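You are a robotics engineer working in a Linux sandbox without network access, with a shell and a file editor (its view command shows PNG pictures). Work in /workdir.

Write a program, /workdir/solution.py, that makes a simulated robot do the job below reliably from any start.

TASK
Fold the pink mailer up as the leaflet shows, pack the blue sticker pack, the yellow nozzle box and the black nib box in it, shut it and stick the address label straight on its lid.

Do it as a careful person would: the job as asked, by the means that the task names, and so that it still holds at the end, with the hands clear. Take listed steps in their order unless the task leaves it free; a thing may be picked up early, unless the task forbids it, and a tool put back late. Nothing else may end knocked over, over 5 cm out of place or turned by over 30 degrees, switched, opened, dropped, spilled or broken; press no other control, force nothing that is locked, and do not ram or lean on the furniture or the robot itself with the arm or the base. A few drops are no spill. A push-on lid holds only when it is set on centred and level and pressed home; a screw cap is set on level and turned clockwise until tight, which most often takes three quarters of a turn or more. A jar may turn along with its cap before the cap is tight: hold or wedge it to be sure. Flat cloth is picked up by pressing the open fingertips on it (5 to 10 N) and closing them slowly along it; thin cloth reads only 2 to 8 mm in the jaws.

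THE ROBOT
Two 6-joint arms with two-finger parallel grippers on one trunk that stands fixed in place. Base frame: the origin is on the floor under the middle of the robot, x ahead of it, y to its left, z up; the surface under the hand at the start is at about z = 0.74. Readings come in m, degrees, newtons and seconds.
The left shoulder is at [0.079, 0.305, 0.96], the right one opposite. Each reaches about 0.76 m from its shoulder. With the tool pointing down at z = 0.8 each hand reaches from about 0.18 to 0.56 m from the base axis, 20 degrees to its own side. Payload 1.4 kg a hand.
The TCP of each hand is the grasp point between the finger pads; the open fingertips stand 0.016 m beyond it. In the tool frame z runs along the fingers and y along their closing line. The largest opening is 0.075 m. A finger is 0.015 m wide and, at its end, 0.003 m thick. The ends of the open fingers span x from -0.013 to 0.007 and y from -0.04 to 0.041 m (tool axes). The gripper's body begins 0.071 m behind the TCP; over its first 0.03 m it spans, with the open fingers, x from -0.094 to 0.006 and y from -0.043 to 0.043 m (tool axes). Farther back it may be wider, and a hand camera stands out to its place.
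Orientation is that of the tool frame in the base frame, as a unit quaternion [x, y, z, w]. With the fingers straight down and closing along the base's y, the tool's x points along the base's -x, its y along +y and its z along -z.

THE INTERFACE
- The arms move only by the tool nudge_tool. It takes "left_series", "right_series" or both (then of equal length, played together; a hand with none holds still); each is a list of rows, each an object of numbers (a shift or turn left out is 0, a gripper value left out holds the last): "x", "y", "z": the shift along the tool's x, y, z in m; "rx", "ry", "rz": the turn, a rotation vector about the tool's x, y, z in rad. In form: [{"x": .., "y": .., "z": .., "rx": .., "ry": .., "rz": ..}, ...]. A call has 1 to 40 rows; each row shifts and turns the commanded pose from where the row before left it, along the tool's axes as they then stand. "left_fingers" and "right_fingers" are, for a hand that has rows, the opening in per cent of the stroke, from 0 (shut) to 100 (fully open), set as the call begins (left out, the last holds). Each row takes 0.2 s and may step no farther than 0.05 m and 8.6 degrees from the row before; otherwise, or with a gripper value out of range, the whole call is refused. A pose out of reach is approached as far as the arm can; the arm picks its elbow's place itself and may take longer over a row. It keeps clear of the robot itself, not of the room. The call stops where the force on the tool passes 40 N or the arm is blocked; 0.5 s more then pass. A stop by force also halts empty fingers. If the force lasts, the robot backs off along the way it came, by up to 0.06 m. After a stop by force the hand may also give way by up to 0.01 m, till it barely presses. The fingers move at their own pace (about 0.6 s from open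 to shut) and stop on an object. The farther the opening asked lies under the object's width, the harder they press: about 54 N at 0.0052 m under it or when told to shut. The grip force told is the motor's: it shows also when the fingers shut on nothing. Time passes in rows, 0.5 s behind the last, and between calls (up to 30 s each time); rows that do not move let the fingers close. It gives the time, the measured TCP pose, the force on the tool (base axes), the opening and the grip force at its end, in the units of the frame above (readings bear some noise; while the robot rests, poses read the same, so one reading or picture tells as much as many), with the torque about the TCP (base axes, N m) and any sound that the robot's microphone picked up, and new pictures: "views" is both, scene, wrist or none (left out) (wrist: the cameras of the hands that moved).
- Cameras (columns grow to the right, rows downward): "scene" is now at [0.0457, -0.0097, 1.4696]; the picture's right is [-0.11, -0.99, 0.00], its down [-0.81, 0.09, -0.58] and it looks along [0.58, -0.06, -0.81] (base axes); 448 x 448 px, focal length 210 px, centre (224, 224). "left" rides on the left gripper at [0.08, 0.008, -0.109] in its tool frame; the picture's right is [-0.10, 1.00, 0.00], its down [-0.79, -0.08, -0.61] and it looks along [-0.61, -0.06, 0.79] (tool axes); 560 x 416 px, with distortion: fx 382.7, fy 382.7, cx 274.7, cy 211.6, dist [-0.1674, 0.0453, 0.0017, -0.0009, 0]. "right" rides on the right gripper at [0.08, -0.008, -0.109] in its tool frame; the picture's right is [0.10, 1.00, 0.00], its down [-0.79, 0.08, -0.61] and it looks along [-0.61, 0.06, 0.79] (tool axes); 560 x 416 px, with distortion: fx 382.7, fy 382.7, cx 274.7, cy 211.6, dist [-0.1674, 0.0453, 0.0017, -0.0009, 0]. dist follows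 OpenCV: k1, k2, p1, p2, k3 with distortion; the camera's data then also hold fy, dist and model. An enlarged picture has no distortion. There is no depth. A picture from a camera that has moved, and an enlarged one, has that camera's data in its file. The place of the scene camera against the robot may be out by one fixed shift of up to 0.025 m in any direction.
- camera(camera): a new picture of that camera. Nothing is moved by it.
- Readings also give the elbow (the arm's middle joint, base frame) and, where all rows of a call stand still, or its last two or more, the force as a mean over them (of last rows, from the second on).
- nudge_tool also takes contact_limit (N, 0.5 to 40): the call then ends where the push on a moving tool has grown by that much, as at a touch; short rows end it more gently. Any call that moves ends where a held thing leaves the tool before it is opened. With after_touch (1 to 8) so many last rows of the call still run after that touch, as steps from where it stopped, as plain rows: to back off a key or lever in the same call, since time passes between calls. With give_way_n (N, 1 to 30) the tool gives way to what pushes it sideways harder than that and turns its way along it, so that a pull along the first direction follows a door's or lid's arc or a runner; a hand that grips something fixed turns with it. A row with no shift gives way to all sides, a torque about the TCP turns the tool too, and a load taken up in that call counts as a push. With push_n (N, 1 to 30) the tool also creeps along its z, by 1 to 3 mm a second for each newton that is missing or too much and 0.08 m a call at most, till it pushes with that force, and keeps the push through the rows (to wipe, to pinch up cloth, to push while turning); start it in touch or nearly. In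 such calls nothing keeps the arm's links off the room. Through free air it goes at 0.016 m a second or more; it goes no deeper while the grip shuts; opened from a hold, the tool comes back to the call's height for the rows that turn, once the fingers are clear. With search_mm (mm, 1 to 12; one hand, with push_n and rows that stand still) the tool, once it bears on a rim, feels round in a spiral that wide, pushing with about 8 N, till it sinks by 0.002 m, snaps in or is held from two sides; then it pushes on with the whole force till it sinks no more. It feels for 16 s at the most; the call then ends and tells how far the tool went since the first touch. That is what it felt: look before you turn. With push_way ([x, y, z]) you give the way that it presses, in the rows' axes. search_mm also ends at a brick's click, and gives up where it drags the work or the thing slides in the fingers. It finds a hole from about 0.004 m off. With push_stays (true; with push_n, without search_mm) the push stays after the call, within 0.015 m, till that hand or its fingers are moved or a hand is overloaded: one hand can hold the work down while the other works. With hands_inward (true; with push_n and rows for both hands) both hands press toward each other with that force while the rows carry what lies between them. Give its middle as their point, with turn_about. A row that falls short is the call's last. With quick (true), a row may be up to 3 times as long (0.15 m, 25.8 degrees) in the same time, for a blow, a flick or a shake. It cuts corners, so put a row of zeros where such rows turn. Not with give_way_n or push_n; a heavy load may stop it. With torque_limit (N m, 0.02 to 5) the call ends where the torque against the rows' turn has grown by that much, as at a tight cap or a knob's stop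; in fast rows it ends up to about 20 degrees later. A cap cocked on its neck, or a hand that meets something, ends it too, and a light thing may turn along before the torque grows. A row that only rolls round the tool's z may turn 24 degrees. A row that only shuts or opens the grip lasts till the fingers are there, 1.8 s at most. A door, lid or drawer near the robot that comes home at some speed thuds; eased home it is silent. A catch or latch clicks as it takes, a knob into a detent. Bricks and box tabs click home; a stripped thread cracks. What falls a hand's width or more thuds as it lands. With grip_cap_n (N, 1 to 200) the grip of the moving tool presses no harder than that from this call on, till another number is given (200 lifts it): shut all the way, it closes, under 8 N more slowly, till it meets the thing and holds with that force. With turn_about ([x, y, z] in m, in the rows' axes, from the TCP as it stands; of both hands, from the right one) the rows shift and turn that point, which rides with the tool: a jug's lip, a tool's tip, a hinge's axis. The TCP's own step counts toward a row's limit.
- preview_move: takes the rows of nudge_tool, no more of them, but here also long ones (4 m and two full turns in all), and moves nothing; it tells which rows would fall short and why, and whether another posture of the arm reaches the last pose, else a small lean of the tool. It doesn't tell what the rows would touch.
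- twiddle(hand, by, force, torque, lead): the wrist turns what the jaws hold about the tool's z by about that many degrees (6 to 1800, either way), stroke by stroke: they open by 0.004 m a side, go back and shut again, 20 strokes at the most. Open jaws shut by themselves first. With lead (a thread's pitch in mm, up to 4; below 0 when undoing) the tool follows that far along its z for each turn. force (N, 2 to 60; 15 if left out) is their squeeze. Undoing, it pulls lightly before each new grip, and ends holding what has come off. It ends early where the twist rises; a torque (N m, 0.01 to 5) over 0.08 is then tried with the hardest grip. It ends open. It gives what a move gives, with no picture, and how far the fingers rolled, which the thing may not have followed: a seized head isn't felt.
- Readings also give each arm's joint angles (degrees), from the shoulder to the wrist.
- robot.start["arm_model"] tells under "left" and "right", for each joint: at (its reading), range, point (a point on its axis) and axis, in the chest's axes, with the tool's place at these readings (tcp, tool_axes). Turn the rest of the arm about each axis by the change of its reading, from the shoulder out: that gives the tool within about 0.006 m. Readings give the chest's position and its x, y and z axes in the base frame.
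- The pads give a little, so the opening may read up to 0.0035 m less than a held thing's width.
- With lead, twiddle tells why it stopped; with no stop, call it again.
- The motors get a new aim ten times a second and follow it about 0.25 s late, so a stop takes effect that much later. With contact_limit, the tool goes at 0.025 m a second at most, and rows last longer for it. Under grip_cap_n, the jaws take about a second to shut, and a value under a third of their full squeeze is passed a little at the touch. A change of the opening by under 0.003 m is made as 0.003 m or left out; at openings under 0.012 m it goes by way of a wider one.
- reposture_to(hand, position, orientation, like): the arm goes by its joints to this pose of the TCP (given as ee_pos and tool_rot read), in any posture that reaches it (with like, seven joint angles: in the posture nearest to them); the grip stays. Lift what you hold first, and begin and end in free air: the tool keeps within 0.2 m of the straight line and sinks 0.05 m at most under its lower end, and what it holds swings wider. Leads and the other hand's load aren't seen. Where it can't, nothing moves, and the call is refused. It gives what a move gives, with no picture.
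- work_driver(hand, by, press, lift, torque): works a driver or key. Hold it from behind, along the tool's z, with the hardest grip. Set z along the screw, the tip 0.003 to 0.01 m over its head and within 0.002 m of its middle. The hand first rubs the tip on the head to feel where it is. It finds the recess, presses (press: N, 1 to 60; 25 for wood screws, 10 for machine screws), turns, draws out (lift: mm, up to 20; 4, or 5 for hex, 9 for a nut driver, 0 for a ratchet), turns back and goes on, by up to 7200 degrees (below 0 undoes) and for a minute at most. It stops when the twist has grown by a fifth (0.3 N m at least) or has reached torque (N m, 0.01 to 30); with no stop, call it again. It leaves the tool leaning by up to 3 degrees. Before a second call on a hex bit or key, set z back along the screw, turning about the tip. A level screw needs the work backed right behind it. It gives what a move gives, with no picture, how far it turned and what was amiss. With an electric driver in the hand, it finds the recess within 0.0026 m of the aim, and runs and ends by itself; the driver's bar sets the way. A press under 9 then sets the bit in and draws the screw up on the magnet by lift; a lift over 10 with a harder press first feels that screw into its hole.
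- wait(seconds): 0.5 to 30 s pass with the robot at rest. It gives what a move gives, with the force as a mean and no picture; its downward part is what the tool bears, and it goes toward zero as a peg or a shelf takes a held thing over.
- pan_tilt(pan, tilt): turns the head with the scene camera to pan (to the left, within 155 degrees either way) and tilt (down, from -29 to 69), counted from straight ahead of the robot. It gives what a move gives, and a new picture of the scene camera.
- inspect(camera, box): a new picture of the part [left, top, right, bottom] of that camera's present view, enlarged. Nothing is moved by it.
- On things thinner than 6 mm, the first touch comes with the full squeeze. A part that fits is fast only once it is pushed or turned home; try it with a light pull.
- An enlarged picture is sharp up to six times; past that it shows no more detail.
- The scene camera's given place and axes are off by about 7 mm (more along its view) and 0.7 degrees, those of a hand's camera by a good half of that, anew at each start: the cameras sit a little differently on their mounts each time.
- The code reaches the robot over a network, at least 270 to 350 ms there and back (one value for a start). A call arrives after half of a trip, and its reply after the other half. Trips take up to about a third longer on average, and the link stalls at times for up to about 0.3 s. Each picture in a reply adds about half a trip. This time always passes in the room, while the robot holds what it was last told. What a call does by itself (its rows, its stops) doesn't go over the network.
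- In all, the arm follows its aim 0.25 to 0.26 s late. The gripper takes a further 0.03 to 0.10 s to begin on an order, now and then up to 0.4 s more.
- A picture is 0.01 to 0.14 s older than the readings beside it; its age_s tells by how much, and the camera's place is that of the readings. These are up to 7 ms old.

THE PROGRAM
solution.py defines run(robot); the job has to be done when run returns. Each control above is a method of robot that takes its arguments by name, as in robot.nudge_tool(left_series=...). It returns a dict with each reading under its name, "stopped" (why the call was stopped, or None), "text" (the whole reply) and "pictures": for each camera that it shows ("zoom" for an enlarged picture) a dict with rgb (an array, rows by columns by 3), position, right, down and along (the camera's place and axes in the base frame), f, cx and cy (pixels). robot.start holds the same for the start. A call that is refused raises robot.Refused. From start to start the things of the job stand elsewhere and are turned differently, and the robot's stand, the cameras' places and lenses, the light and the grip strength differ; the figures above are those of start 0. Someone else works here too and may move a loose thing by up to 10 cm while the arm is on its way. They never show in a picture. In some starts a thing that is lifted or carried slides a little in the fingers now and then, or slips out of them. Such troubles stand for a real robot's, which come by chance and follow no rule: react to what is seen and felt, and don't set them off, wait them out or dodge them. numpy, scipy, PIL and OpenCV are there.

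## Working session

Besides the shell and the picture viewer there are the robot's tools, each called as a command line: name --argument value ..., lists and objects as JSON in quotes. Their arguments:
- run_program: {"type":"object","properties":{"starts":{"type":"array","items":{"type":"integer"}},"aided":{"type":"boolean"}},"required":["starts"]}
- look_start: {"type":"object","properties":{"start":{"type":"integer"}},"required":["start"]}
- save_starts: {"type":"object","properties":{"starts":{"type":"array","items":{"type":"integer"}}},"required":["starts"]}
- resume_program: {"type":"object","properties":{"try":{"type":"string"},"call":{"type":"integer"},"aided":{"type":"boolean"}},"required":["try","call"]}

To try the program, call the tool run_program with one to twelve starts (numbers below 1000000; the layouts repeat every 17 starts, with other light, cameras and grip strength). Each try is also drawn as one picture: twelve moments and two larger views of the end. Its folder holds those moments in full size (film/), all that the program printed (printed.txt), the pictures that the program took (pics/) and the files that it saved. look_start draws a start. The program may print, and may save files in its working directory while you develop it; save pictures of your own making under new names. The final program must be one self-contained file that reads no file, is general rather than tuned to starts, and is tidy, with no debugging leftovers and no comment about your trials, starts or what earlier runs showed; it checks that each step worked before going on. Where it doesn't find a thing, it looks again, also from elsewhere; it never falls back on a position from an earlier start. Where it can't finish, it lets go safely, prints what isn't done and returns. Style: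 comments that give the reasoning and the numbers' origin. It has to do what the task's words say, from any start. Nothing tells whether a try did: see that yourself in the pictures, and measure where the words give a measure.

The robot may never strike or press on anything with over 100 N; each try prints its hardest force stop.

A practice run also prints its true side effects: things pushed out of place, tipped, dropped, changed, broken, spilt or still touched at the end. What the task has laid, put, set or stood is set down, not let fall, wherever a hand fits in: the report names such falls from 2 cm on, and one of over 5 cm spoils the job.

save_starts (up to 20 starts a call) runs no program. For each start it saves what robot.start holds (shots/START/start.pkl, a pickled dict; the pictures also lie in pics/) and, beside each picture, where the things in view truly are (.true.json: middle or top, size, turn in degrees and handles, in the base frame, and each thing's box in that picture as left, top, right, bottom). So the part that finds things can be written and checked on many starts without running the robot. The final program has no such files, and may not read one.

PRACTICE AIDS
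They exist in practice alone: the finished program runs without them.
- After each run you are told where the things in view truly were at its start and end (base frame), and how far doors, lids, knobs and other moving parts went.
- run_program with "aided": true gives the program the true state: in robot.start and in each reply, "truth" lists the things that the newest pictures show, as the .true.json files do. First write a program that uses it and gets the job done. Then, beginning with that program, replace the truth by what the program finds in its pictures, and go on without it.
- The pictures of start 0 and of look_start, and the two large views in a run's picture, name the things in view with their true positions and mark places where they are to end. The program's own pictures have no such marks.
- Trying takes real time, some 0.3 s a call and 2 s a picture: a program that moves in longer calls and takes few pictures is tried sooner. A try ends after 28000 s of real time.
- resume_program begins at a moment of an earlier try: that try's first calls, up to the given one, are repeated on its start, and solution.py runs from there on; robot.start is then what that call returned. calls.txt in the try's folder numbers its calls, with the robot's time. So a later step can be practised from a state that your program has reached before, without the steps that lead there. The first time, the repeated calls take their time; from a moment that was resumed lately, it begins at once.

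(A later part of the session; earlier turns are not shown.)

```bash
cd /workdir; cat src/c_eyes.py
```

```text
# Pinkness is about 0.2 on the card, 0 on anything grey and -0.09 on the green table.
PINK, GREEN = 0.08, -0.03


class View:
    """A picture and the camera that took it. `rot` holds the picture's right, down and along."""

    def __init__(self, picture):
        self.lens = [picture["f"], picture.get("fy", picture["f"])], [picture["cx"] - 0.5, picture["cy"] - 0.5]
        self.dist = picture.get("dist", np.zeros(5))
        self.place = 1000 * np.array(picture["position"]) - TABLE
        self.rot = spin(unspin(np.column_stack([picture[key] for key in ("right", "down", "along")])))
        self.rgb = cv2.GaussianBlur(picture["rgb"].astype(np.float32), (0, 0), 0.8)
        self.light = self.rgb.sum(2) + 30
        # The cameras squeeze highlights, which bleaches sunlit card; the logarithm undoes that.
        red, green, blue = -np.log(1 - self.rgb.transpose(2, 0, 1) / 262)
        self.pink = (red + blue - 2 * green) / (red + green + blue + 0.2)

    def shift_by(self, motion, pivot):
        """Correct the camera's place by a shift and a rotation vector about `pivot`."""
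        rot = spin(motion[3:])
        self.place, self.rot = pivot + rot @ (self.place - pivot) + motion[:3], rot @ self.rot

    def project(self, points):
        """Pixels of world points, and whether they lie in the picture."""
        seen = (points - self.place) @ self.rot
        depth = np.maximum(seen[..., 2], 1.0)
        x, y = seen[..., 0] / depth, seen[..., 1] / depth
        k1, k2, p1, p2 = self.dist[:4]
        square = np.minimum(x * x + y * y, 2.0)
        radial = 1 + k1 * square + k2 * square * square
        pixels = np.stack([x * radial + 2 * p1 * x * y + p2 * (square + 2 * x * x),
                           y * radial + 2 * p2 * x * y + p1 * (square + 2 * y * y)], -1) * self.lens[0] + self.lens[1]
        return pixels, (depth > 20) & (pixels > 4).all(-1) & (pixels < np.array(self.light.shape[::-1]) - 5).all(-1)

    @staticmethod
    def sample(image, pixels):
        return map_coordinates(image, [pixels[..., 1], pixels[..., 0]], order=1, mode="nearest")

    def plan(self, image, height, corner, size, scale):
        """`image` drawn on the level plane at `height`; rows run along x, columns along y, from `corner`."""
        x, y = np.meshgrid(*(c + np.arange(0, s, scale) for c, s in zip(corner, size)), indexing="ij")
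        pixels, seen = self.project(np.stack([x, y, np.full(x.shape, height)], -1))
        pixels = np.where(seen[..., None], pixels, -9).astype(np.float32)
        return cv2.remap(image, pixels, None, cv2.INTER_LINEAR)


def edge_table(step=5.0):
    """Points along each panel's outline: panel, place, outward normal and the crease it lies on."""
    table = []
    for key, (_, _, _, outline) in PANELS.items():
        creases = {k: p[1:3] for k, p in PANELS.items() if p[0] and key in (k, p[0])}
        for a, b in zip(outline, np.roll(outline, -1, 0)):
            length = np.linalg.norm(b - a)
            on = [k for k, (point, axis) in creases.items()
                  if max(np.linalg.norm(cross(p - point, axis)) for p in (a, b)) < 2]
            for t in np.arange(step / 2, length - 2, step):
                point = a + (b - a) * t / length
                if not (key == "front" and abs(point[0]) < 13):     # the thumb notch
                    table.append((key, point, cross((b - a) / length, Z), on[0] if on else None))
    return table


EDGES = edge_table()


def lineage(key):
    """The creases between the floor and a panel."""
    return [key] + lineage(PANELS[key][0]) if PANELS[key][0] else []


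class Mailer:
    """The mailer as it stands: its frame and the angles of its creases."""

    def __init__(self, box, angles):
        self.box, self.angles = box, dict(angles)
        self.placed = {key: (box.rot @ rot, box.world(shift)) for key, (rot, shift) in fold(angles).items()}

    def hits(self, eye, points):
        """For the ray from `eye` through each point: how far away it first meets the card, in mm."""
        rays = (points - eye) / np.linalg.norm(points - eye, axis=-1, keepdims=True)
        nearest = np.full(len(points), np.inf)
        for key, (rot, shift) in self.placed.items():
            start, ways, outline = (eye - shift) @ rot, rays @ rot, PANELS[key][3]
            reach = (CARD * (start[2] > 0) - start[2]) / np.where(abs(ways[:, 2]) < 1e-6, 1e-6, ways[:, 2])
            spots = start + reach[:, None] * ways
            inside = (cross(np.roll(outline, -1, 0) - outline, spots[:, None] - outline)[..., 2] >= 0).all(1)
            nearest = np.where(inside & (reach > 0), np.minimum(nearest, reach), nearest)
        return nearest

    def edges(self, view):
        """The edges that `view` sees: panels, places, pixels, outward normals, whether card lies behind."""
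        keys, points, outward = [], [], []
        for key, point, normal, crease in EDGES:
            if crease is None or abs(self.angles.get(crease, 0)) > 30:
                rot, shift = self.placed[key]
                facing = (view.place - shift) @ rot[:, 2] > 0
                keys.append(key)
                points.append(rot @ (point + CARD * facing * Z) + shift)
                outward.append((rot @ normal, rot @ cross(Z, normal)))
        points, outward = np.array(points), np.array(outward)
        pixels, seen = view.project(points)
        across, along = (view.project(points + outward[:, i])[0] - pixels for i in (0, 1))
        normals = along[:, ::-1] * [1, -1] / (np.linalg.norm(along, axis=1, keepdims=True) + 1e-9)
        slant = (across * normals).sum(1)
        normals *= np.sign(slant)[:, None]
        distance = np.linalg.norm(points - view.place, axis=1)
        # A panel seen nearly edge-on shows its cut edge instead of a face.
        seen &= abs(slant) > 0.2 * view.lens[0][0] / distance
        seen &= self.hits(view.place, points - 2 * outward[:, 0]) > distance - 8
        backed = np.isfinite(self.hits(view.place, points + 6 * outward[:, 0]))
        return [k for k, s in zip(keys, seen) if s], points[seen], pixels[seen], normals[seen], backed[seen]


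def edge_offsets(view, pixels, normals, backed, reach):
    """How many pixels outside the expected edge the card ends, and where such an edge was found."""
    steps = np.arange(-reach - 5, reach + 5.1, 0.5)
    line = pixels[:, None] + normals[:, None] * steps[:, None]
    pink, light, red = (view.sample(image, line) for image in (view.pink, view.light, view.rgb[..., 0]))

    def at(profile, shift):
        return profile[:, 10 + 2 * shift:len(steps) - 10 + 2 * shift]
    drop = (at(red, -1) - at(red, 1)) / (at(red, -3) + 20)
    # The hands are grey and dark: their outline in front of the card is no edge of the card.
    open_table = (at(pink, 5) < GREEN) | ((at(pink, 5) < PINK / 2) & (at(light, 5) > 0.6 * at(light, -3)))
    strength = (at(pink, -3) > PINK) * np.where(backed[:, None], abs(drop) * (at(pink, 3) > PINK), drop * open_table)
    best = (strength * (1 - 0.5 * abs(at(steps[None], 0)) / reach)).argmax(1).clip(1, strength.shape[1] - 2)
    before, peak, after = (strength[np.arange(len(best)), best + i] for i in (-1, 0, 1))
    fine = (0.25 * (after - before) / np.maximum(2 * peak - before - after, 1e-3)).clip(-0.5, 0.5)
    return steps[best + 10] + fine, peak > 0.05


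def fit_mailer(mailer, views, slack, box_slack=0.0, creases=None, reach=(8, 5, 3, 2, 2), backed_too=True):
    """Fit the mailer's edges to those in `views`, searching `reach` mm to either side in each round.

    The slacks say how far the cameras (mm, rad), the box (mm) and the `creases` (degrees) may be off.
    Returns the fitted mailer, the last round's information matrix and the share of edges found.
    """
    creases = creases or {}
    names = list(creases)
    prior = np.r_[box_slack, box_slack, box_slack / 150, np.radians(list(creases.values())),
                  np.tile(np.repeat(slack, 3), len(views))] + 1e-6
    total, first = np.zeros(len(prior)), 3 + len(names)
    for radius in reach:
        rows, offsets, owners, expected = [], [], [], []
        for i, view in enumerate(views):
            keys, points, pixels, normals, backed = mailer.edges(view)
            if not keys:
                continue
            grad = np.column_stack([((view.project(points + e)[0] - pixels) * normals).sum(1) for e in np.eye(3)])
            scale = np.linalg.norm(grad, axis=1)
            offset, found = edge_offsets(view, pixels, normals, backed, max(3.0, round(radius * np.median(scale))))
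            found &= backed_too | ~backed
            row = np.zeros((len(keys), len(prior)))
            row[:, :2], row[:, 2] = grad[:, :2], cross(points - mailer.box.origin, grad)[:, 2]
            for j, name in enumerate(names):
                rot, shift = mailer.placed[name]
                moves = [name in lineage(key) for key in keys]
                row[:, 3 + j] = moves * (cross(points - rot @ PANELS[name][1] - shift, grad) @ rot @ PANELS[name][2])
            row[:, first + 6 * i:first + 6 * i + 6] = -np.c_[grad, cross(points - view.place, grad)]
            rows.append((row / scale[:, None])[found])
            offsets.append((offset / scale)[found])
            owners += [key for key, f in zip(keys, found) if f]
            expected += keys
        if len(owners) < 12:
            return mailer, np.diag(prior ** -2), {}
        rows, offsets, step = np.concatenate(rows), np.concatenate(offsets), np.zeros(len(prior))
        # Cauchy weights, tightened step by step; neighbouring points share their error of about 1 mm.
        for width in np.geomspace(radius, max(0.5, radius / 5), 6):
            weights = 1 / (1 + ((offsets - rows @ step) / width) ** 2) / max(1.0, width) ** 2
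            information = rows.T @ (weights[:, None] * rows) + np.diag(prior ** -2)
            step = np.linalg.solve(information, rows.T @ (weights * offsets) - total / prior ** 2)
        total += step
        turned = {name: mailer.angles.get(name, 0) + np.degrees(s) for name, s in zip(names, step[3:])}
        mailer = Mailer(Frame(*(mailer.box.origin[:2] + step[:2]), mailer.box.yaw + np.degrees(step[2])),
                        {**mailer.angles, **turned})
        for view, motion in zip(views, step[first:].reshape(-1, 6)):
            view.shift_by(motion, view.place)
    fitting = [key for key, close in zip(owners, abs(offsets - rows @ step) < 1.5) if close]
    return mailer, information, {key: (fitting.count(key), expected.count(key)) for key in set(expected)}


def match_outline(mailer, views, shift, swing):
    """Slide (by up to `shift` mm) and turn the mailer till pink lies inside its outline and none outside."""
    spread = max(4.0, shift / 5)
    grid = np.stack(np.meshgrid(*[np.arange(-shift, shift + 1, spread)] * 2, [0.0]), -1).reshape(-1, 1, 3)
    turns = np.arange(-swing, swing + 0.1, min(swing, spread / 2.5))
    scores = np.zeros((len(turns), len(grid)))
    for view in views:
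        _, points, _, normals, backed = mailer.edges(view)
        points, normals = points[~backed][::2] - mailer.box.origin, normals[~backed][::2]
        if len(points):
            margin = spread * view.lens[0][0] / np.linalg.norm(mailer.box.origin - view.place)
            colour = cv2.GaussianBlur(1.0 * (view.pink > PINK) - (view.pink < GREEN), (0, 0), margin / 2)
            for i, angle in enumerate(turns):
                pixels, seen = view.project(points @ turn(Z, angle).T + mailer.box.origin + grid)
                inner, outer = (view.sample(colour, pixels + s * margin * normals) for s in (-1, 1))
                scores[i] += ((inner.clip(0) * (-outer).clip(0)) * seen).sum(1)
    i, j = np.unravel_index(scores.argmax(), scores.shape)
    return Mailer(Frame(*(mailer.box.origin + grid[j, 0])[:2], mailer.box.yaw + turns[i]), mailer.angles)


def find_blank(view):
    """The flat blank anywhere on the table, by laying its shape over a plan of the pink areas."""
    scale, corner = 5, (-150, -800)
    pink = view.plan(1.0 * (view.pink > PINK) - (view.pink < GREEN), CARD, corner, (1300, 1600), scale)
    best = (0.0, None)
    for yaw in range(-180, 180, 4):
        shape = np.zeros((141, 141), np.float32)
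        for _, _, _, outline in PANELS.values():
            cv2.fillConvexPoly(shape, np.rint(Frame(0, 0, yaw).world(outline)[:, 1::-1] / scale + 70).astype(int), 1)
        shape = 2 * shape - cv2.dilate(shape, np.ones((9, 9)))
        score, (column, row) = cv2.minMaxLoc(cv2.matchTemplate(pink.astype(np.float32), shape, cv2.TM_CCORR))[1::2]
        if score > best[0]:
            best = score, Frame(corner[0] + scale * (row + 70), corner[1] + scale * (column + 70), yaw)
    # In full view the blank and the table around it score about 6000.
    return best[1] if best[0] > 2000 else None


class HandView(View):
    """A hand camera's picture, placed by the arm's calibration instead of its bare readings."""

    def __init__(self, picture, arm):
        super().__init__(picture)
        self.arm, self.joints, self.reading, self.gap = arm, arm.joints, arm.reading, arm.gap
        self.on_tool = (self.place - arm.reading[0]) @ arm.reading[1], arm.reading[1].T @ self.rot
        self.seat()

    def seat(self):
        self.tool = place, rot = self.arm.true_pose(self.joints, self.reading)
        self.place = place + rot @ (self.on_tool[0] + self.arm.mount[:3]) + self.arm.longer * Z
        self.rot = rot @ spin(self.arm.mount[3:]) @ self.on_tool[1]

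    def tips(self):
        """The pixels at which the front corners of the two fingertips should be."""
        corners = [TIP + vec(6, side * (self.gap / 2 + 1.5), 0) for side in NAME]
        return self.project(corners @ self.tool[1].T + self.tool[0])[0]


def seen_tips(views):
    """The apexes of the dark fingers in a hand's pictures; they stay put while the background changes."""
    light = np.percentile([view.light for view in views], 75, axis=0).astype(np.float32)
    found = []
    for left, top in (views[0].tips() - [26, 24]).astype(int):
        window = cv2.resize(light[top:top + 64, left:left + 52], None, fx=4, fy=4, interpolation=cv2.INTER_CUBIC)
        dark = window < (np.percentile(window, 8) + np.median(window[:40])) / 2
        _, labels, stats, _ = cv2.connectedComponentsWithStats(dark.astype(np.uint8))
        label = 1 + stats[1:, 4].argmax()
        row = stats[label, 1]
        columns = np.nonzero(labels[min(row + 10, 255)] == label)[0]
        # 2.5 px under its apex a finger is 9 px wide; any other shape is something else.
        good = 28 <= len(columns) <= 44
        found.append((left + columns.mean() / 4 - 0.4, top + row / 4 - 0.5) if good else (np.nan, np.nan))
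    return np.array(found)


def calibrate(arms, views, box):
    """Fit the arms' errors and the blank's frame to pictures of the flat blank and of the fingertips.

    Returns the frame and by how many mm each picture disagrees with the fitted model.
    """
    # The spreads of joint offsets, shoulder place and camera mount, and of the blank's first estimate.
    prior = np.r_[np.tile(np.r_[np.radians([1.5] * 3 + [3] * 3), [6.0] * 3, [3.0] * 3, [0.008] * 3], 2), 20, 20, 3]
    tips = {arm: seen_tips([view for view in views if view.arm is arm]) for arm in arms}
    firsts = {view.arm: view for view in views}

    def apply(values):
        for arm, own in zip(arms, values[:30].reshape(2, 15)):
            arm.offsets, arm.shift, arm.mount = own[:6], own[6:9], own[9:]
        for view in views:
            view.seat()
        return Frame(*(box.origin[:2] + values[-3:-1]), box.yaw + values[-1])

    def errors(values):
        frame = apply(values)
        return [np.r_[frame.world(place) - view.place, unspin(frame.rot @ rot @ view.rot.T)]
                for view, place, rot, _ in measured]

    def residuals(values):
        poses = [whiten @ error for error, (*_, whiten) in zip(errors(values), measured)]
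        fingers = [2 * np.nan_to_num(firsts[arm].tips() - tips[arm]).ravel() for arm in arms]
        return np.concatenate([*poses, *fingers, values / prior])

    values = np.zeros(len(prior))
    for first_round in (True, False, False):
        blank, measured = Mailer(apply(values), {}), []
        for view in views:
            start = match_outline(blank, [view], 55, 8) if first_round else blank
            slack, reach = ((15, 0.06), (14, 10, 6, 3, 2, 2)) if first_round else ((5, 0.02), (6, 4, 2, 2))
            _, information, share = fit_mailer(start, [view], slack, reach=reach, backed_too=False)
            if sum(found for found, _ in share.values()) >= 40:
                # Edges are found to 0.3 mm, and the arm's model holds to about 0.7 mm and 0.15 degrees.
                spread = 0.1 * np.linalg.inv(information)[3:, 3:] + np.diag([0.7] * 3 + [0.0025] * 3) ** 2
                measured.append((view, start.box.local(view.place), start.box.rot.T @ view.rot,
                                 np.linalg.inv(np.linalg.cholesky(spread))))
        values = least_squares(residuals, values, x_scale=prior, loss="soft_l1" if first_round else "cauchy",
                               f_scale=3.0, max_nfev=12).x
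    return apply(values), [(view, np.linalg.norm(error[:3])) for error, (view, *_) in zip(errors(values), measured)]


def choose_place(view, box):
    """The table's front edge, and the frame in which the blank and the hands have most room to work."""
    scale, corner = 3, vec(140, -650)
    pink, light = (view.plan(image, 0, corner, (750, 1300), scale) for image in (view.pink, view.light))
    free = cv2.morphologyEx(((pink < GREEN) | (pink > PINK)).astype(np.uint8), cv2.MORPH_OPEN, np.ones((5, 5)))
    edge = corner[0] + scale * np.median(free[:, 80:-80].argmax(0))
    for _, _, _, outline in PANELS.values():
        cv2.fillConvexPoly(free, np.rint((box.world(outline)[:, 1::-1] - corner[::-1]) / scale).astype(int), 1)
    free[:int((edge - corner[0]) / scale) + 2] = 1
    taken = cv2.morphologyEx(1 - free, cv2.MORPH_OPEN, np.ones((7, 7)))
    # The dark feeder stands 75 mm high and is in the hands' way; the board of goods is low.
    tall = cv2.morphologyEx(taken * (light < 0.6 * np.median(light[pink < GREEN])), cv2.MORPH_OPEN, np.ones((13, 13)))
    rooms = [scale * (cv2.distanceTransform(1 - mask, cv2.DIST_L2, 3) - cv2.distanceTransform(mask, cv2.DIST_L2, 3))
             for mask in (taken, tall)]
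    outline = np.array([point for _, point, _, crease in EDGES if crease is None][::4])
    hands = np.array([(s * u, v, 0) for s in NAME for u, v in ((290, -10), (295, 40), (295, 90), (215, 130), (215, 180))])
    tips = vec([-268, 0, 0], [268, 0, 0])
    # The hand that lifts the front wall has to stay 212 mm out, clear of the robot's mounting plate.
    # It needs table to stand on in front of the wall, or else the wall must overhang the table.
    depths = [x for x in range(366, 500, 4) if x - 135 > edge + 18 or edge - 42 < x - 135 < edge - 16]

    def cost(frame):
        total = 0.1 * (frame.origin[0] - 350) + (frame.origin[1] / 50) ** 2 + (frame.yaw / 3) ** 2
        for points, room, wanted in ((outline, rooms[0], 15), (tips, rooms[0], 25), (hands, rooms[1], 30)):
            gaps = map_coordinates(room, ((frame.world(points)[:, :2] - corner) / scale).T, order=1, mode="nearest")
            total += (np.maximum(0, wanted - gaps).max() / 3) ** 2
        return total
    return edge, min((Frame(x, y, yaw) for x in depths for y in range(-170, 131, 6) for yaw in (-8, -4, 0, 4, 8)), key=cost)
```

```bash
cd /workdir; cat src/d_hands.py src/e_seeing.py src/f_fold.py
```

```text
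class Hands:
    """Moves that all steps share. Places are in the box frame."""

    def at(self, place, rot, force=ZERO, point=TIP):
        return self.box.pose(vec(*place), rot, force, point)

    def felt(self, side):
        """Where the point that the hand was last aimed by has got to."""
        arm = self.rig.arm[side]
        return self.box.local(arm.here(arm.aim.point).place)

    def way_to(self, side, pose, height):
        """Straight up to `height`, across and down to `pose`."""
        now = self.rig.arm[side].aim
        rise = [p.moved(max(0.0, height - p.at(TIP)[2]) * Z) for p in (now, pose)]
        return rise + [pose]

    def hop(self, poses, height, gaps=None, **options):
        return self.rig.go({side: self.way_to(side, pose, height) for side, pose in poses.items()},
                           gaps=gaps, **options)

    def unload(self, side):
        """End a push before the hand leaves, or its sprung-back arm would drag the card."""
        return self.rig.move(side, self.rig.arm[side].aim.moved())

    def take_stand(self, side, pose, place, rot, force, height):
        """This hand goes to `pose`; the other holds the card down at `place` with its shut fingertips."""
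        work, hold = self.way_to(side, pose, height), self.way_to(-side, self.at((*place, 14), rot), height)
        # The working hand makes room before the other comes in.
        self.rig.go({side: work, -side: hold[:1] + hold}, gaps={side: WIDE, -side: 0})
        self.st('hop') #dbg
        self.press(-side, place, rot, force)

    def press(self, side, place, rot, force):
        self.rig.move(side, [self.at((*place, 8), rot), self.at((*place, CARD), rot, -5 * Z)], 6, hold=1)
        self.rig.move(side, self.at((*place, self.felt(side)[2]), rot, (4 - force) * Z))


class Seeing(Hands):
    """Finding the mailer, and keeping track of it."""

    def hand_views(self):
        return [HandView(self.rig.reply["pictures"][arm.name], arm)
                for arm in self.rig.arm.values() if arm.name in self.rig.reply["pictures"]]

    def scene_view(self, points=None):
        """The head camera's picture, enlarged around `points`, and corrected once the camera is calibrated."""
        if points is None:
            view = View(self.rig.robot.camera(camera="scene")["pictures"]["scene"])
        else:
            pixels = self.scene.project(points)[0]
            middle, half = (pixels.min(0) + pixels.max(0)) / 2, max(38, np.ptp(pixels, axis=0).max() / 2 + 4)
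            size = np.array(self.scene.light.shape[::-1] * 2)
            window = np.r_[middle - half, middle + half].clip(0, size).astype(int).tolist()
            view = View(self.rig.robot.inspect(camera="scene", box=window)["pictures"]["zoom"])
        view.shift_by(self.scene_error, view.place)
        return view

    def park(self):
        """Both hands up and out to the sides, where they hide nothing from the head camera."""
        self.rig.go({s: self.way_to(s, Pose(vec(250, -s * 440, 240), tool(-U)), 200) for s in NAME},
                    gaps={LEFT: OPEN, RIGHT: OPEN})

    def find_mailer(self):
        self.scene_error = np.zeros(6)
        self.park()
        self.scene = self.scene_view()
        self.box = find_blank(self.scene)
        if self.box is None:
            raise Failed("the flat mailer is not to be seen")

    def calibrate_arms(self):
        """Picture the blank from postures like those of the work to come, and fit the arms' errors."""
        stand = Frame(np.clip(self.box.origin[0], 350, 400), np.clip(self.box.origin[1], -90, 90), 0)
        views = []
        for u, v, z, swing, forward, outward in ((130, 70, 170, 0, 5, 10), (110, 110, 130, 0, 35, 12), (140, -20, 125, 0, 0, 28),
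                                                 (100, 20, 150, 45, 18, 18), (90, -20, 125, 90, 5, 30), (105, -40, 190, 80, 12, 12)):
            poses = {s: stand.pose(vec(s * u, v, z), tool(turn(Z, s * swing) @ -V, (-V, forward), (s * U, outward)))
                     for s in NAME}
            self.rig.go(poses, hold=2, views="wrist")
            if MOCK: self.st('view') #dbg
            if MOCK: continue #dbg
            views += self.hand_views()
        if MOCK: return #dbg
        self.box, errors = calibrate(list(self.rig.arm.values()), views, self.box)
        print('cal', np.array([e for _, e in errors]), *[f'\n  {np.degrees(a.offsets)} {a.shift} {a.mount[:3]}' for a in self.rig.arm.values()]) #dbg
        for arm in self.rig.arm.values():
            arm.aim, arm.seed = arm.here(), arm.joints + arm.offsets
        blank = Mailer(self.box, {})
        start, place, rot = match_outline(blank, [self.scene], 50, 3), self.scene.place, self.scene.rot
        self.scene.shift_by(np.r_[self.box.origin - start.box.origin, ZERO], place)
        fit_mailer(blank, [self.scene], (15, 0.012), reach=(12, 8, 6, 6), backed_too=False)
        self.scene_error = np.r_[self.scene.place - place, unspin(self.scene.rot @ rot.T)]


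PALM = vec(6, 0, -71)                   # the front edge of the gripper's body in the tool frame
WIDE = 64.0                             # the opening at which one finger works and the other is clear


class Folding(Seeing):
    """Steps 2 to 5 of the leaflet."""

    def lift_edge(self, side, edge, inward, length, rot, top=60):
        """Raise a flat flap by friction: a fingertip is pushed against its edge and led along its arc."""
        arm, edge, point = self.rig.arm[side], vec(*edge, 0), finger(rot, -inward, WIDE)

        def at(place, force=ZERO):
            return self.at(place, rot, force, point)

        def arc(angle):
            radial, up = cos(angle) * inward - sin(angle) * Z, sin(angle) * inward + cos(angle) * Z
            return at(start + length * (inward - radial), min(8, 4 + 1.5 * angle) * radial + min(angle / 5, 2) * up)
        for clearance in (6, 8, 4.5, 10):
            clear = edge - clearance * inward
            self.rig.move(side, [at(clear + 25 * Z), at(clear + 8 * Z)], 25, gap=WIDE, hold=1)
            aim = clear + (clear + 8 * Z - self.felt(side))
            self.rig.move(side, at(aim, -8 * Z), 3, hold=1)
            self.st('touch', side) #dbg
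            # The rubber tip sticks to the table till its load is nearly gone. Eased off by half a
            # millimetre a row it then slides into the edge; any faster and it shoots over the card.
            start = aim + self.felt(side)[2] * Z + clearance * inward
            rises = [*np.arange(0, 3.5, 0.5), 3.6, 4.4, 6, 8.5, 12, 17, 22]
            self.rig.move(side, [at(start, 4 * inward - 4 * Z)] + [arc(np.degrees(rise / length)) for rise in rises])
            self.st('22', side, -side) #dbg
            # A tip that has slipped off springs inward by the 17 mm or so that the push bends the arm.
            lifted = (self.felt(side) - edge) @ inward < 13
            if lifted:
                self.rig.move(side, [arc(a) for a in range(26, top + 1, 6)])
                self.st('top', side, -side) #dbg
            self.rig.move(side, [arm.aim.moved(force=arm.aim.force / 3), arm.aim.moved(self.box.rot @ (8 * Z - 30 * inward))], 12)
            if lifted:
                return
        raise Failed("a flap does not lift off the table")

    def fold_flat(self, side, crease, inward, length, rot, hold, start=28, push=0.0, end=180):
        """Push a flap that rests at `start` over until it lies on the card: only then does it rest upright."""
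        crease, radius, point = vec(*crease, CARD), length - 20, finger(rot, -inward, WIDE)
        deep = min(15, length * sin(start) + 1)

        def at(place, force=ZERO):
            return self.at(crease + place, rot, force, point)

        def on_edge(angle, force):
            return at((length * sin(angle) - deep) * Z - length * cos(angle) * inward, force * inward)

        def on_face(angle, force=0.0):
            return at(radius * (sin(angle) * Z - cos(angle) * inward), force * (sin(angle) * inward + cos(angle) * Z))
        # The tip rises with the flap's edge at first: sliding up the pad it would lock by friction.
        self.rig.move(side, [at(height * Z - (length + 9) * inward) for height in (45, 4 if push == 0 else 0)], 25, gap=WIDE)
        self.rig.move(side, [at(on_edge(start, 0).place[2] * Z - CARD * Z - (length * cos(start) - 2) * inward), on_edge(start + 1, push * 0.6)]
                      + [on_edge(a, push) for a in np.linspace(start + 5, 45, 4)], 8)
        self.st('45', side, -side) #dbg
        self.rig.move(side, [on_edge(a, push * share) for a, share in ((56, 0.9), (67, 0.75), (78, 0.65))], 10)
        self.st('78', side, -side) #dbg
        self.rig.move(side, [on_face(a, 0.7 * push) for a in range(92, 130, 12)], 10)
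        self.st('128', side, -side) #dbg
        flat = [on_face(a) for a in range(140, 170, 12)] + [at(radius * inward + 3 * Z, -8 * Z)]
        self.rig.move(side, flat if end == 180 else on_face(end, 0.7 * push), 10, hold=hold)
        self.st('flat', side, -side) #dbg
        self.rig.move(side, [on_face(a) for a in (min(150, end), 120, 90)] + [at(height * Z - 25 * inward) for height in (radius, 95)], 25)
        self.st('rest', side) #dbg

    def slide_blank(self, target):
        """Two fingertips on the side walls slide and turn the blank."""
        way = turn(Z, -wrap(self.box.yaw - target.yaw) / 2) @ U
        rot = {s: target.rot @ tool(-V, (s * U, 12), (-V, 8)) for s in NAME}
        frames = [Frame(*(self.box.origin + k * (target.origin - self.box.origin))[:2],
                        self.box.yaw + k * wrap(target.yaw - self.box.yaw)) for k in np.linspace(0, 1.2, 7)]
        spots = {s: [f.world(s * 140 * way + CARD * Z) for f in frames] for s in NAME}
        self.hop({s: Pose(p[0] + 10 * Z, rot[s]) for s, p in spots.items()}, 110, {LEFT: 0, RIGHT: 0})
        self.rig.go({s: [Pose(p[0], rot[s]), Pose(p[0], rot[s], -12 * Z)] for s, p in spots.items()}, 6, hold=1)
        if not self.touched:
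            # Under this load the middle of the tips reads 2.3 mm over the table when they are on the card.
            for arm in self.rig.arm.values():
                arm.lengthen(np.clip(arm.here().place[2] - 2.3, -4, 4))
                print('longer', round(arm.longer, 1)) #dbg
            self.touched = True
        slip = {s: self.rig.arm[s].here().place - p[0] for s, p in spots.items()}
        # The card slides on the table at a third of the load; the rubber tips hold three times that.
        pull = {s: 4 * (p[-1] - p[0]) / max(10, np.linalg.norm(p[-1] - p[0])) - 12 * Z for s, p in spots.items()}
        self.rig.go({s: [Pose(q, rot[s], pull[s]) for q in p[1:]] for s, p in spots.items()}, 15)
        aims = {s: p[-1] for s, p in spots.items()}
        for _ in range(2):
            lag = {s: (spots[s][-1] + slip[s] - self.rig.arm[s].here().place) * (U + V) for s in NAME}
            if max(map(np.linalg.norm, lag.values())) > 3:
                aims = {s: aims[s] + lag[s] for s in NAME}
                self.rig.go({s: Pose(aims[s], rot[s], pull[s]) for s in NAME}, 8)
        ends = {s: self.rig.arm[s].here().place * (U + V) + CARD * Z for s in NAME}
        self.rig.go({s: [Pose(p, rot[s], -12 * Z), Pose(p, rot[s]), Pose(p + 30 * Z, rot[s])] for s, p in ends.items()}, 12)
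        self.box = target

    def square_blank(self):
        self.table_edge, target = (200, Frame(*MOCK_BOX, 0)) if MOCK else choose_place(self.scene, self.box)
        self.touched = False
        print('target', self.table_edge, target.origin, target.yaw) #dbg
        for _ in range(4):
            self.slide_blank(target)
            self.st('dragged') #dbg
            self.relocate()
            miss = self.box.origin - target.origin
            if abs(miss[0]) < 6 and abs(miss[1]) < 10 and abs(self.box.yaw - target.yaw) < 3:
                return

    def crease_back_ear(self, side):
        out = side * U
        rot = tool(-V, (out, 8), (-V, 4))
        self.take_stand(side, self.at((side * 130, 92, 40), rot), (-side * 35, 45), tool(-V, (-out, 25), (-V, 10)), 22, 100)
        self.st('hold', -side) #dbg
        self.lift_edge(side, (side * 159.5, 92), -out, 60, rot)
        self.fold_flat(side, (side * 100, 92), -out, 60, tool(-V, (out, 22), (-V, 10)), 5)
        self.hint({('back ear', side): 95}) #dbg
        self.unload(-side)

    def pinch_front(self, side):
        """The front crease is too stiff for a push on the edge alone. So one fingertip stands on the crease,
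        the other closes into the thumb notch, and the hand rolls over the first one."""
        arm, rot, far = self.rig.arm[side], tool(side * U, (-V, 2)), vec(0, -64, CARD)
        point = finger(rot, V, OPEN)
        self.hop({side: self.at(far + 8 * Z, rot, ZERO, point), -side: self.at((-side * 200, 0, 150), tool(-V, (-side * U, 15)))},
                 60, {side: OPEN, -side: 0}, hold=1)
        aim = far + (far + 8 * Z - self.felt(side))
        # 20 N bends the wrist enough to level the two tips on table and card.
        self.rig.move(side, [self.at(aim, rot, ZERO, point), self.at(aim - 37 * V - 2 * Z, rot, -20 * Z)], 3, hold=1)
        self.st('press', side) #dbg
        pinched = self.rig.move(side, arm.aim, gap=0, hold=6, grip_cap_n=12) and arm.gap > 55
        self.st('shut', side) #dbg
        if pinched or MOCK:
            point = finger(rot, V, arm.gap if not MOCK else 62)
            pivot = self.box.local(arm.here(point).place)
            pinched = self.rig.move(side, [self.at(pivot, turn(-U, a) @ rot, -22 * Z, point)
                                           for a in (1, 2, 3, 4, 6, 8, 10, 12, 15, 18, 21, 25, 30, 35)], hold=8) and arm.gap > 52
            self.st('35', side) #dbg
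        self.rig.move(side, arm.aim.moved(), gap=OPEN, hold=2)
        self.rig.move(side, arm.aim.moved(40 * Z))
        self.st('rest') #dbg
        return pinched or MOCK

    def fold_front(self, side):
        out = side * U
        for _ in range(3):
            pinched = self.pinch_front(side)
            self.relocate()
            if pinched:
                break
        rot, hold, u = tool(out, (out, 31), (-V, 6)), tool(-V, (V, 3), (-out, 38)), side * 70
        self.take_stand(side, self.at((u, -111, 50), rot), (side * 3, 28), hold, 30, 60)
        self.st('hold', -side) #dbg
        self.hint({'front': 12}) #dbg
        holder = self.rig.arm[-side].aim
        self.rig.move(-side, holder.moved(force=holder.force - 4 * self.box.rot @ V))
        self.hint({'front': 90}) #dbg
        self.fold_flat(side, (u, -64), V, 71, rot, 30, 12, 8, 138)
        self.unload(-side)

    def sweep(self, side, crease, along, inward, rot, radius, gap, squeeze, hold):
        """Fold a flap flat in the air. It runs out `along` from the crease and is to turn `inward`."""
        point = finger(rot, inward, gap)
        arc = [self.at(crease + radius * (cos(a) * along + sin(a) * inward), rot, ZERO, point)
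               for a in range(-50, 161, 15)]
        self.rig.move(side, arc, 12)
        self.st('swept', side, -side) #dbg
        self.rig.move(side, self.at(crease - radius * along + 2 * inward, rot), 5, gap=0, hold=hold, grip_cap_n=squeeze)
        self.st('clamped', side, -side) #dbg

    def fold_front_ear(self, side):
        out = side * U
        rot, hold = tool(out, (out, 33)), tool(-out, (-out, 33))
        self.rig.go({-side: self.way_to(-side, self.at((-side * 68, -64, 50), hold), 110),
                     side: self.way_to(side, self.at((side * 123, -92, 42), rot, ZERO, finger(rot, V, 52)), 110)},
                    gaps={side: 52, -side: 50})
        self.rig.grip(-side, 0, grip_cap_n=40)
        self.st('wall held', -side) #dbg
        self.sweep(side, vec(side * 100, -64, 42), out, V, rot, 36, 52, 15, 10)
        self.rig.move(side, self.at((side * 64, -62, 42), rot), gap=52, hold=2)
        self.rig.move(side, [self.at((side * 64, -62, 100), rot)], 20)
        self.rig.grip(-side, 50)
        self.hint({('front ear', side): 95}) #dbg
        self.st('ear', side) #dbg

    def raise_side(self, side):
        out = side * U
        rot, hold = tool(-V, (out, 8)), tool(-V, (-V, 15), (-out, 18))
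        self.take_stand(side, self.at((side * 220, 0, 40), rot), (-side * 12, -5), hold, 22, 130)
        self.st('hold', -side) #dbg
        self.lift_edge(side, (side * 249.4, 0), -out, 72, rot)
        self.rig.move(side, self.at((side * 262, 0, 95), rot), 25)
        self.rig.grip(side, 0)
        self.rig.move(side, [self.at((side * 262, 0, 14), rot), self.at((side * 252, 0, 7), rot)], 25)
        rot = tool(-V, (out, 25))
        self.st('before', side) #dbg
        self.rig.move(side, [self.at((side * (103 + 118 * cos(a)), 0, 118 * sin(a)), tool(-V, (out, min(25, 8 + a / 2))))
                             for a in range(10, 61, 10)], 15)
        self.st(60, side, -side) #dbg
        self.rig.move(side, [self.at((side * (103 + 118 * cos(a)), 0, 118 * sin(a)), rot) for a in range(70, 101, 10)]
                      + [self.at((side * 62, 0, 100), rot)], 15)
        self.st(110, side, -side) #dbg
        self.rig.move(side, [self.at((side * 110, 0, 118), rot), self.at((side * 170, 0, 105), rot),
                             self.at((side * 200, 0, 105), rot), self.at((side * 200, 0, 160), rot)], 25)
        self.hint({('outer', side): 40, ('top', side): 10, ('inner', side): 35}) #dbg
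        self.st('rest', side) #dbg
        self.unload(-side)

    def raise_back(self, side):
        """Swing the back wall upright by its ears, hand over hand. This hand ends up holding it."""
        crease = vec(0, 64, CARD / 2)

        def on_ear(hand, slant, angle, above=0.0):
            """The hand on its ear, leaning `slant` degrees less than the wall has turned."""
            rot = tool(-V, (-V, angle - slant))
            return self.at(crease + turn(U, angle) @ vec(hand * 99, 38, 38) - above * rot[:, 2], rot)
        grips = ((side, -6, 0, 33), (-side, 19, 32, 57), (side, 44, 56, 85))
        self.hop({hand: on_ear(hand, slant, start, 45) for hand, slant, start, _ in grips[:2]}, 130, {LEFT: 36, RIGHT: 36})
        for i, (hand, slant, start, end) in enumerate(grips):
            self.rig.move(hand, [on_ear(hand, slant, start, 45), on_ear(hand, slant, start)], 20)
            self.rig.grip(hand, 0, grip_cap_n=200)
            self.st('ear held', hand) #dbg
            if i:
                self.rig.grip(-hand, 36)
                aside = on_ear(-hand, 30, 57, 60) if i == 1 else self.at((-hand * 170, 0, 130), tool(-V, (-V, 30), (-hand * U, 20)))
                self.rig.move(-hand, [on_ear(-hand, grips[i - 1][1], start, 40), aside], 25)
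            self.hint({'back': (start + end) / 2}) if i == 9 else 0 #dbg
            self.rig.move(hand, [on_ear(hand, slant, a) for a in np.linspace(start, end, 6)[1:]])
            self.hint({'back': end}) #dbg
            self.st('swung', hand) #dbg
        self.rig.move(side, self.rig.arm[side].aim.moved(force=-16 * Z), hold=1)
        self.st('held', side) #dbg

    def roll_side(self, side):
        """Raise a side's outer wall and roll its inner wall over the ears until both tabs click into the floor."""
        out, v = side * U, 16
        self.rig.heard = ""

        def rot(tilt):
            return tool(-V, (-V, 44), (out, tilt))

        def inner(centre, radius, angle, tilt, push=0.0, gap=44):
            """The inner fingertip `angle` inward of straight above `centre`, pushing on along its arc."""
            radial, onward = cos(angle) * Z - sin(angle) * out, -sin(angle) * Z - cos(angle) * out
            return self.at(103 * out + (v - 4) * V + centre * Z + radius * radial, rot(tilt), push * onward, finger(rot(tilt), -out, gap) + 6 * U)

        def outer(tilt, gap, z, force=0.0):
            return self.at((side * 104.5, v - 6, z), rot(tilt), -force * Z, finger(rot(tilt), out, gap))
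        self.hop({side: inner(1.5, 140, -62, 20)}, 135, {side: 44})
        self.st('ready', side, -side) #dbg
        self.hint({(k, side): 90 for k in ('outer', 'top', 'inner')}) #dbg
        self.rig.move(side, [inner(1.5, r, a, t, 1.5) for r, a, t in ((100, -52, 24), (92, -35, 32), (88, -15, 40), (88, 0, 40))], 10)
        self.st('up', side, -side) #dbg
        for r, a, tilt, push in ((15, 25, 40, 6), (15, 50, 40, 9), (15, 75, 40, 11), (15, 100, 38, 12), (16, 120, 32, 13)):
            self.rig.move(side, inner(73, r, a, tilt, push), 3)
            self.st(a, side, -side) #dbg

        def astride(tilt, gap, z, force):
            """The outer finger lies against the outer wall: with its tip, or leaning inward with its face."""
            return self.at((side * (104.5 + max(0.0, -sin(tilt)) * (73 - z)), v, z), rot(tilt), -force * Z, finger(rot(tilt), out, gap))

        def on_ridge(z, force):
            return self.at((side * 99.5, v - 65, z), rot(0), -force * Z, PALM)
        for tilt, gap, z in ((16, 30, 38), (0, 26, 23)):
            for _ in range(3):
                if self.rig.move(side, astride(tilt, gap, z, 0), 8, gap=gap, hold=1, grip_cap_n=20):
                    break
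            self.st(tilt, side, -side) #dbg
        self.rig.move(side, astride(-4, 14, 23, 0), gap=0, hold=6, grip_cap_n=10)
        self.st('squeezed', side, -side) #dbg
        for z, force in ((79, 4), (77, 10), (76, 15), (75, 20), (74, 23)):
            if 'click' not in self.rig.heard:
                self.rig.move(side, on_ridge(z, force), 3, hold=2)
                self.st('slid', side, -side) #dbg
        for gap in (12, 15, 0):
            if 'click' not in self.rig.heard:
                self.rig.move(side, on_ridge(74, 22), 3, hold=4, gap=gap)
                self.st(gap, side, -side) #dbg
        if 'click' in self.rig.heard or MOCK:
            return self.rig.move(side, on_ridge(75, 12), gap=0, hold=3)
        raise Failed("the tabs of a side wall do not lock")

    def roll_sides(self, holder):
        if getattr(self, 'reaim', 0): #dbg
            r = tool(-V, (-V, 85 - 44)); self.rig.move(holder, self.at(vec(0, 64, 1.5) + turn(U, 85) @ vec(holder * 99, 38, 38), r, -16 * Z), hold=1); self.st('reaim', holder) #dbg
        self.roll_side(-holder)
        self.unload(holder)
        self.rig.grip(holder, 40)
        self.st('let go', LEFT, RIGHT) #dbg
        self.roll_side(holder)
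        # Both hands now slide the box to where the lid is easiest to reach, on the patch that the blank covered.
        grips = {s: self.rig.arm[s].here() for s in NAME}
        start, self.box = self.box, Frame(410, self.box.origin[1] - np.clip(self.box.origin[1], -145, 145), 0)
        self.rig.go({s: [grip, self.at(start.local(grip.place), start.rot.T @ grip.rot)] for s, grip in grips.items()}, 15, hold=1)
        self.rig.go({s: self.rig.arm[s].aim for s in NAME}, gaps={LEFT: 36, RIGHT: 36}, hold=3)
        self.rig.go({s: self.rig.arm[s].aim.moved(100 * Z) for s in NAME}, 25)
        self.st('rolled', LEFT, RIGHT) #dbg
```

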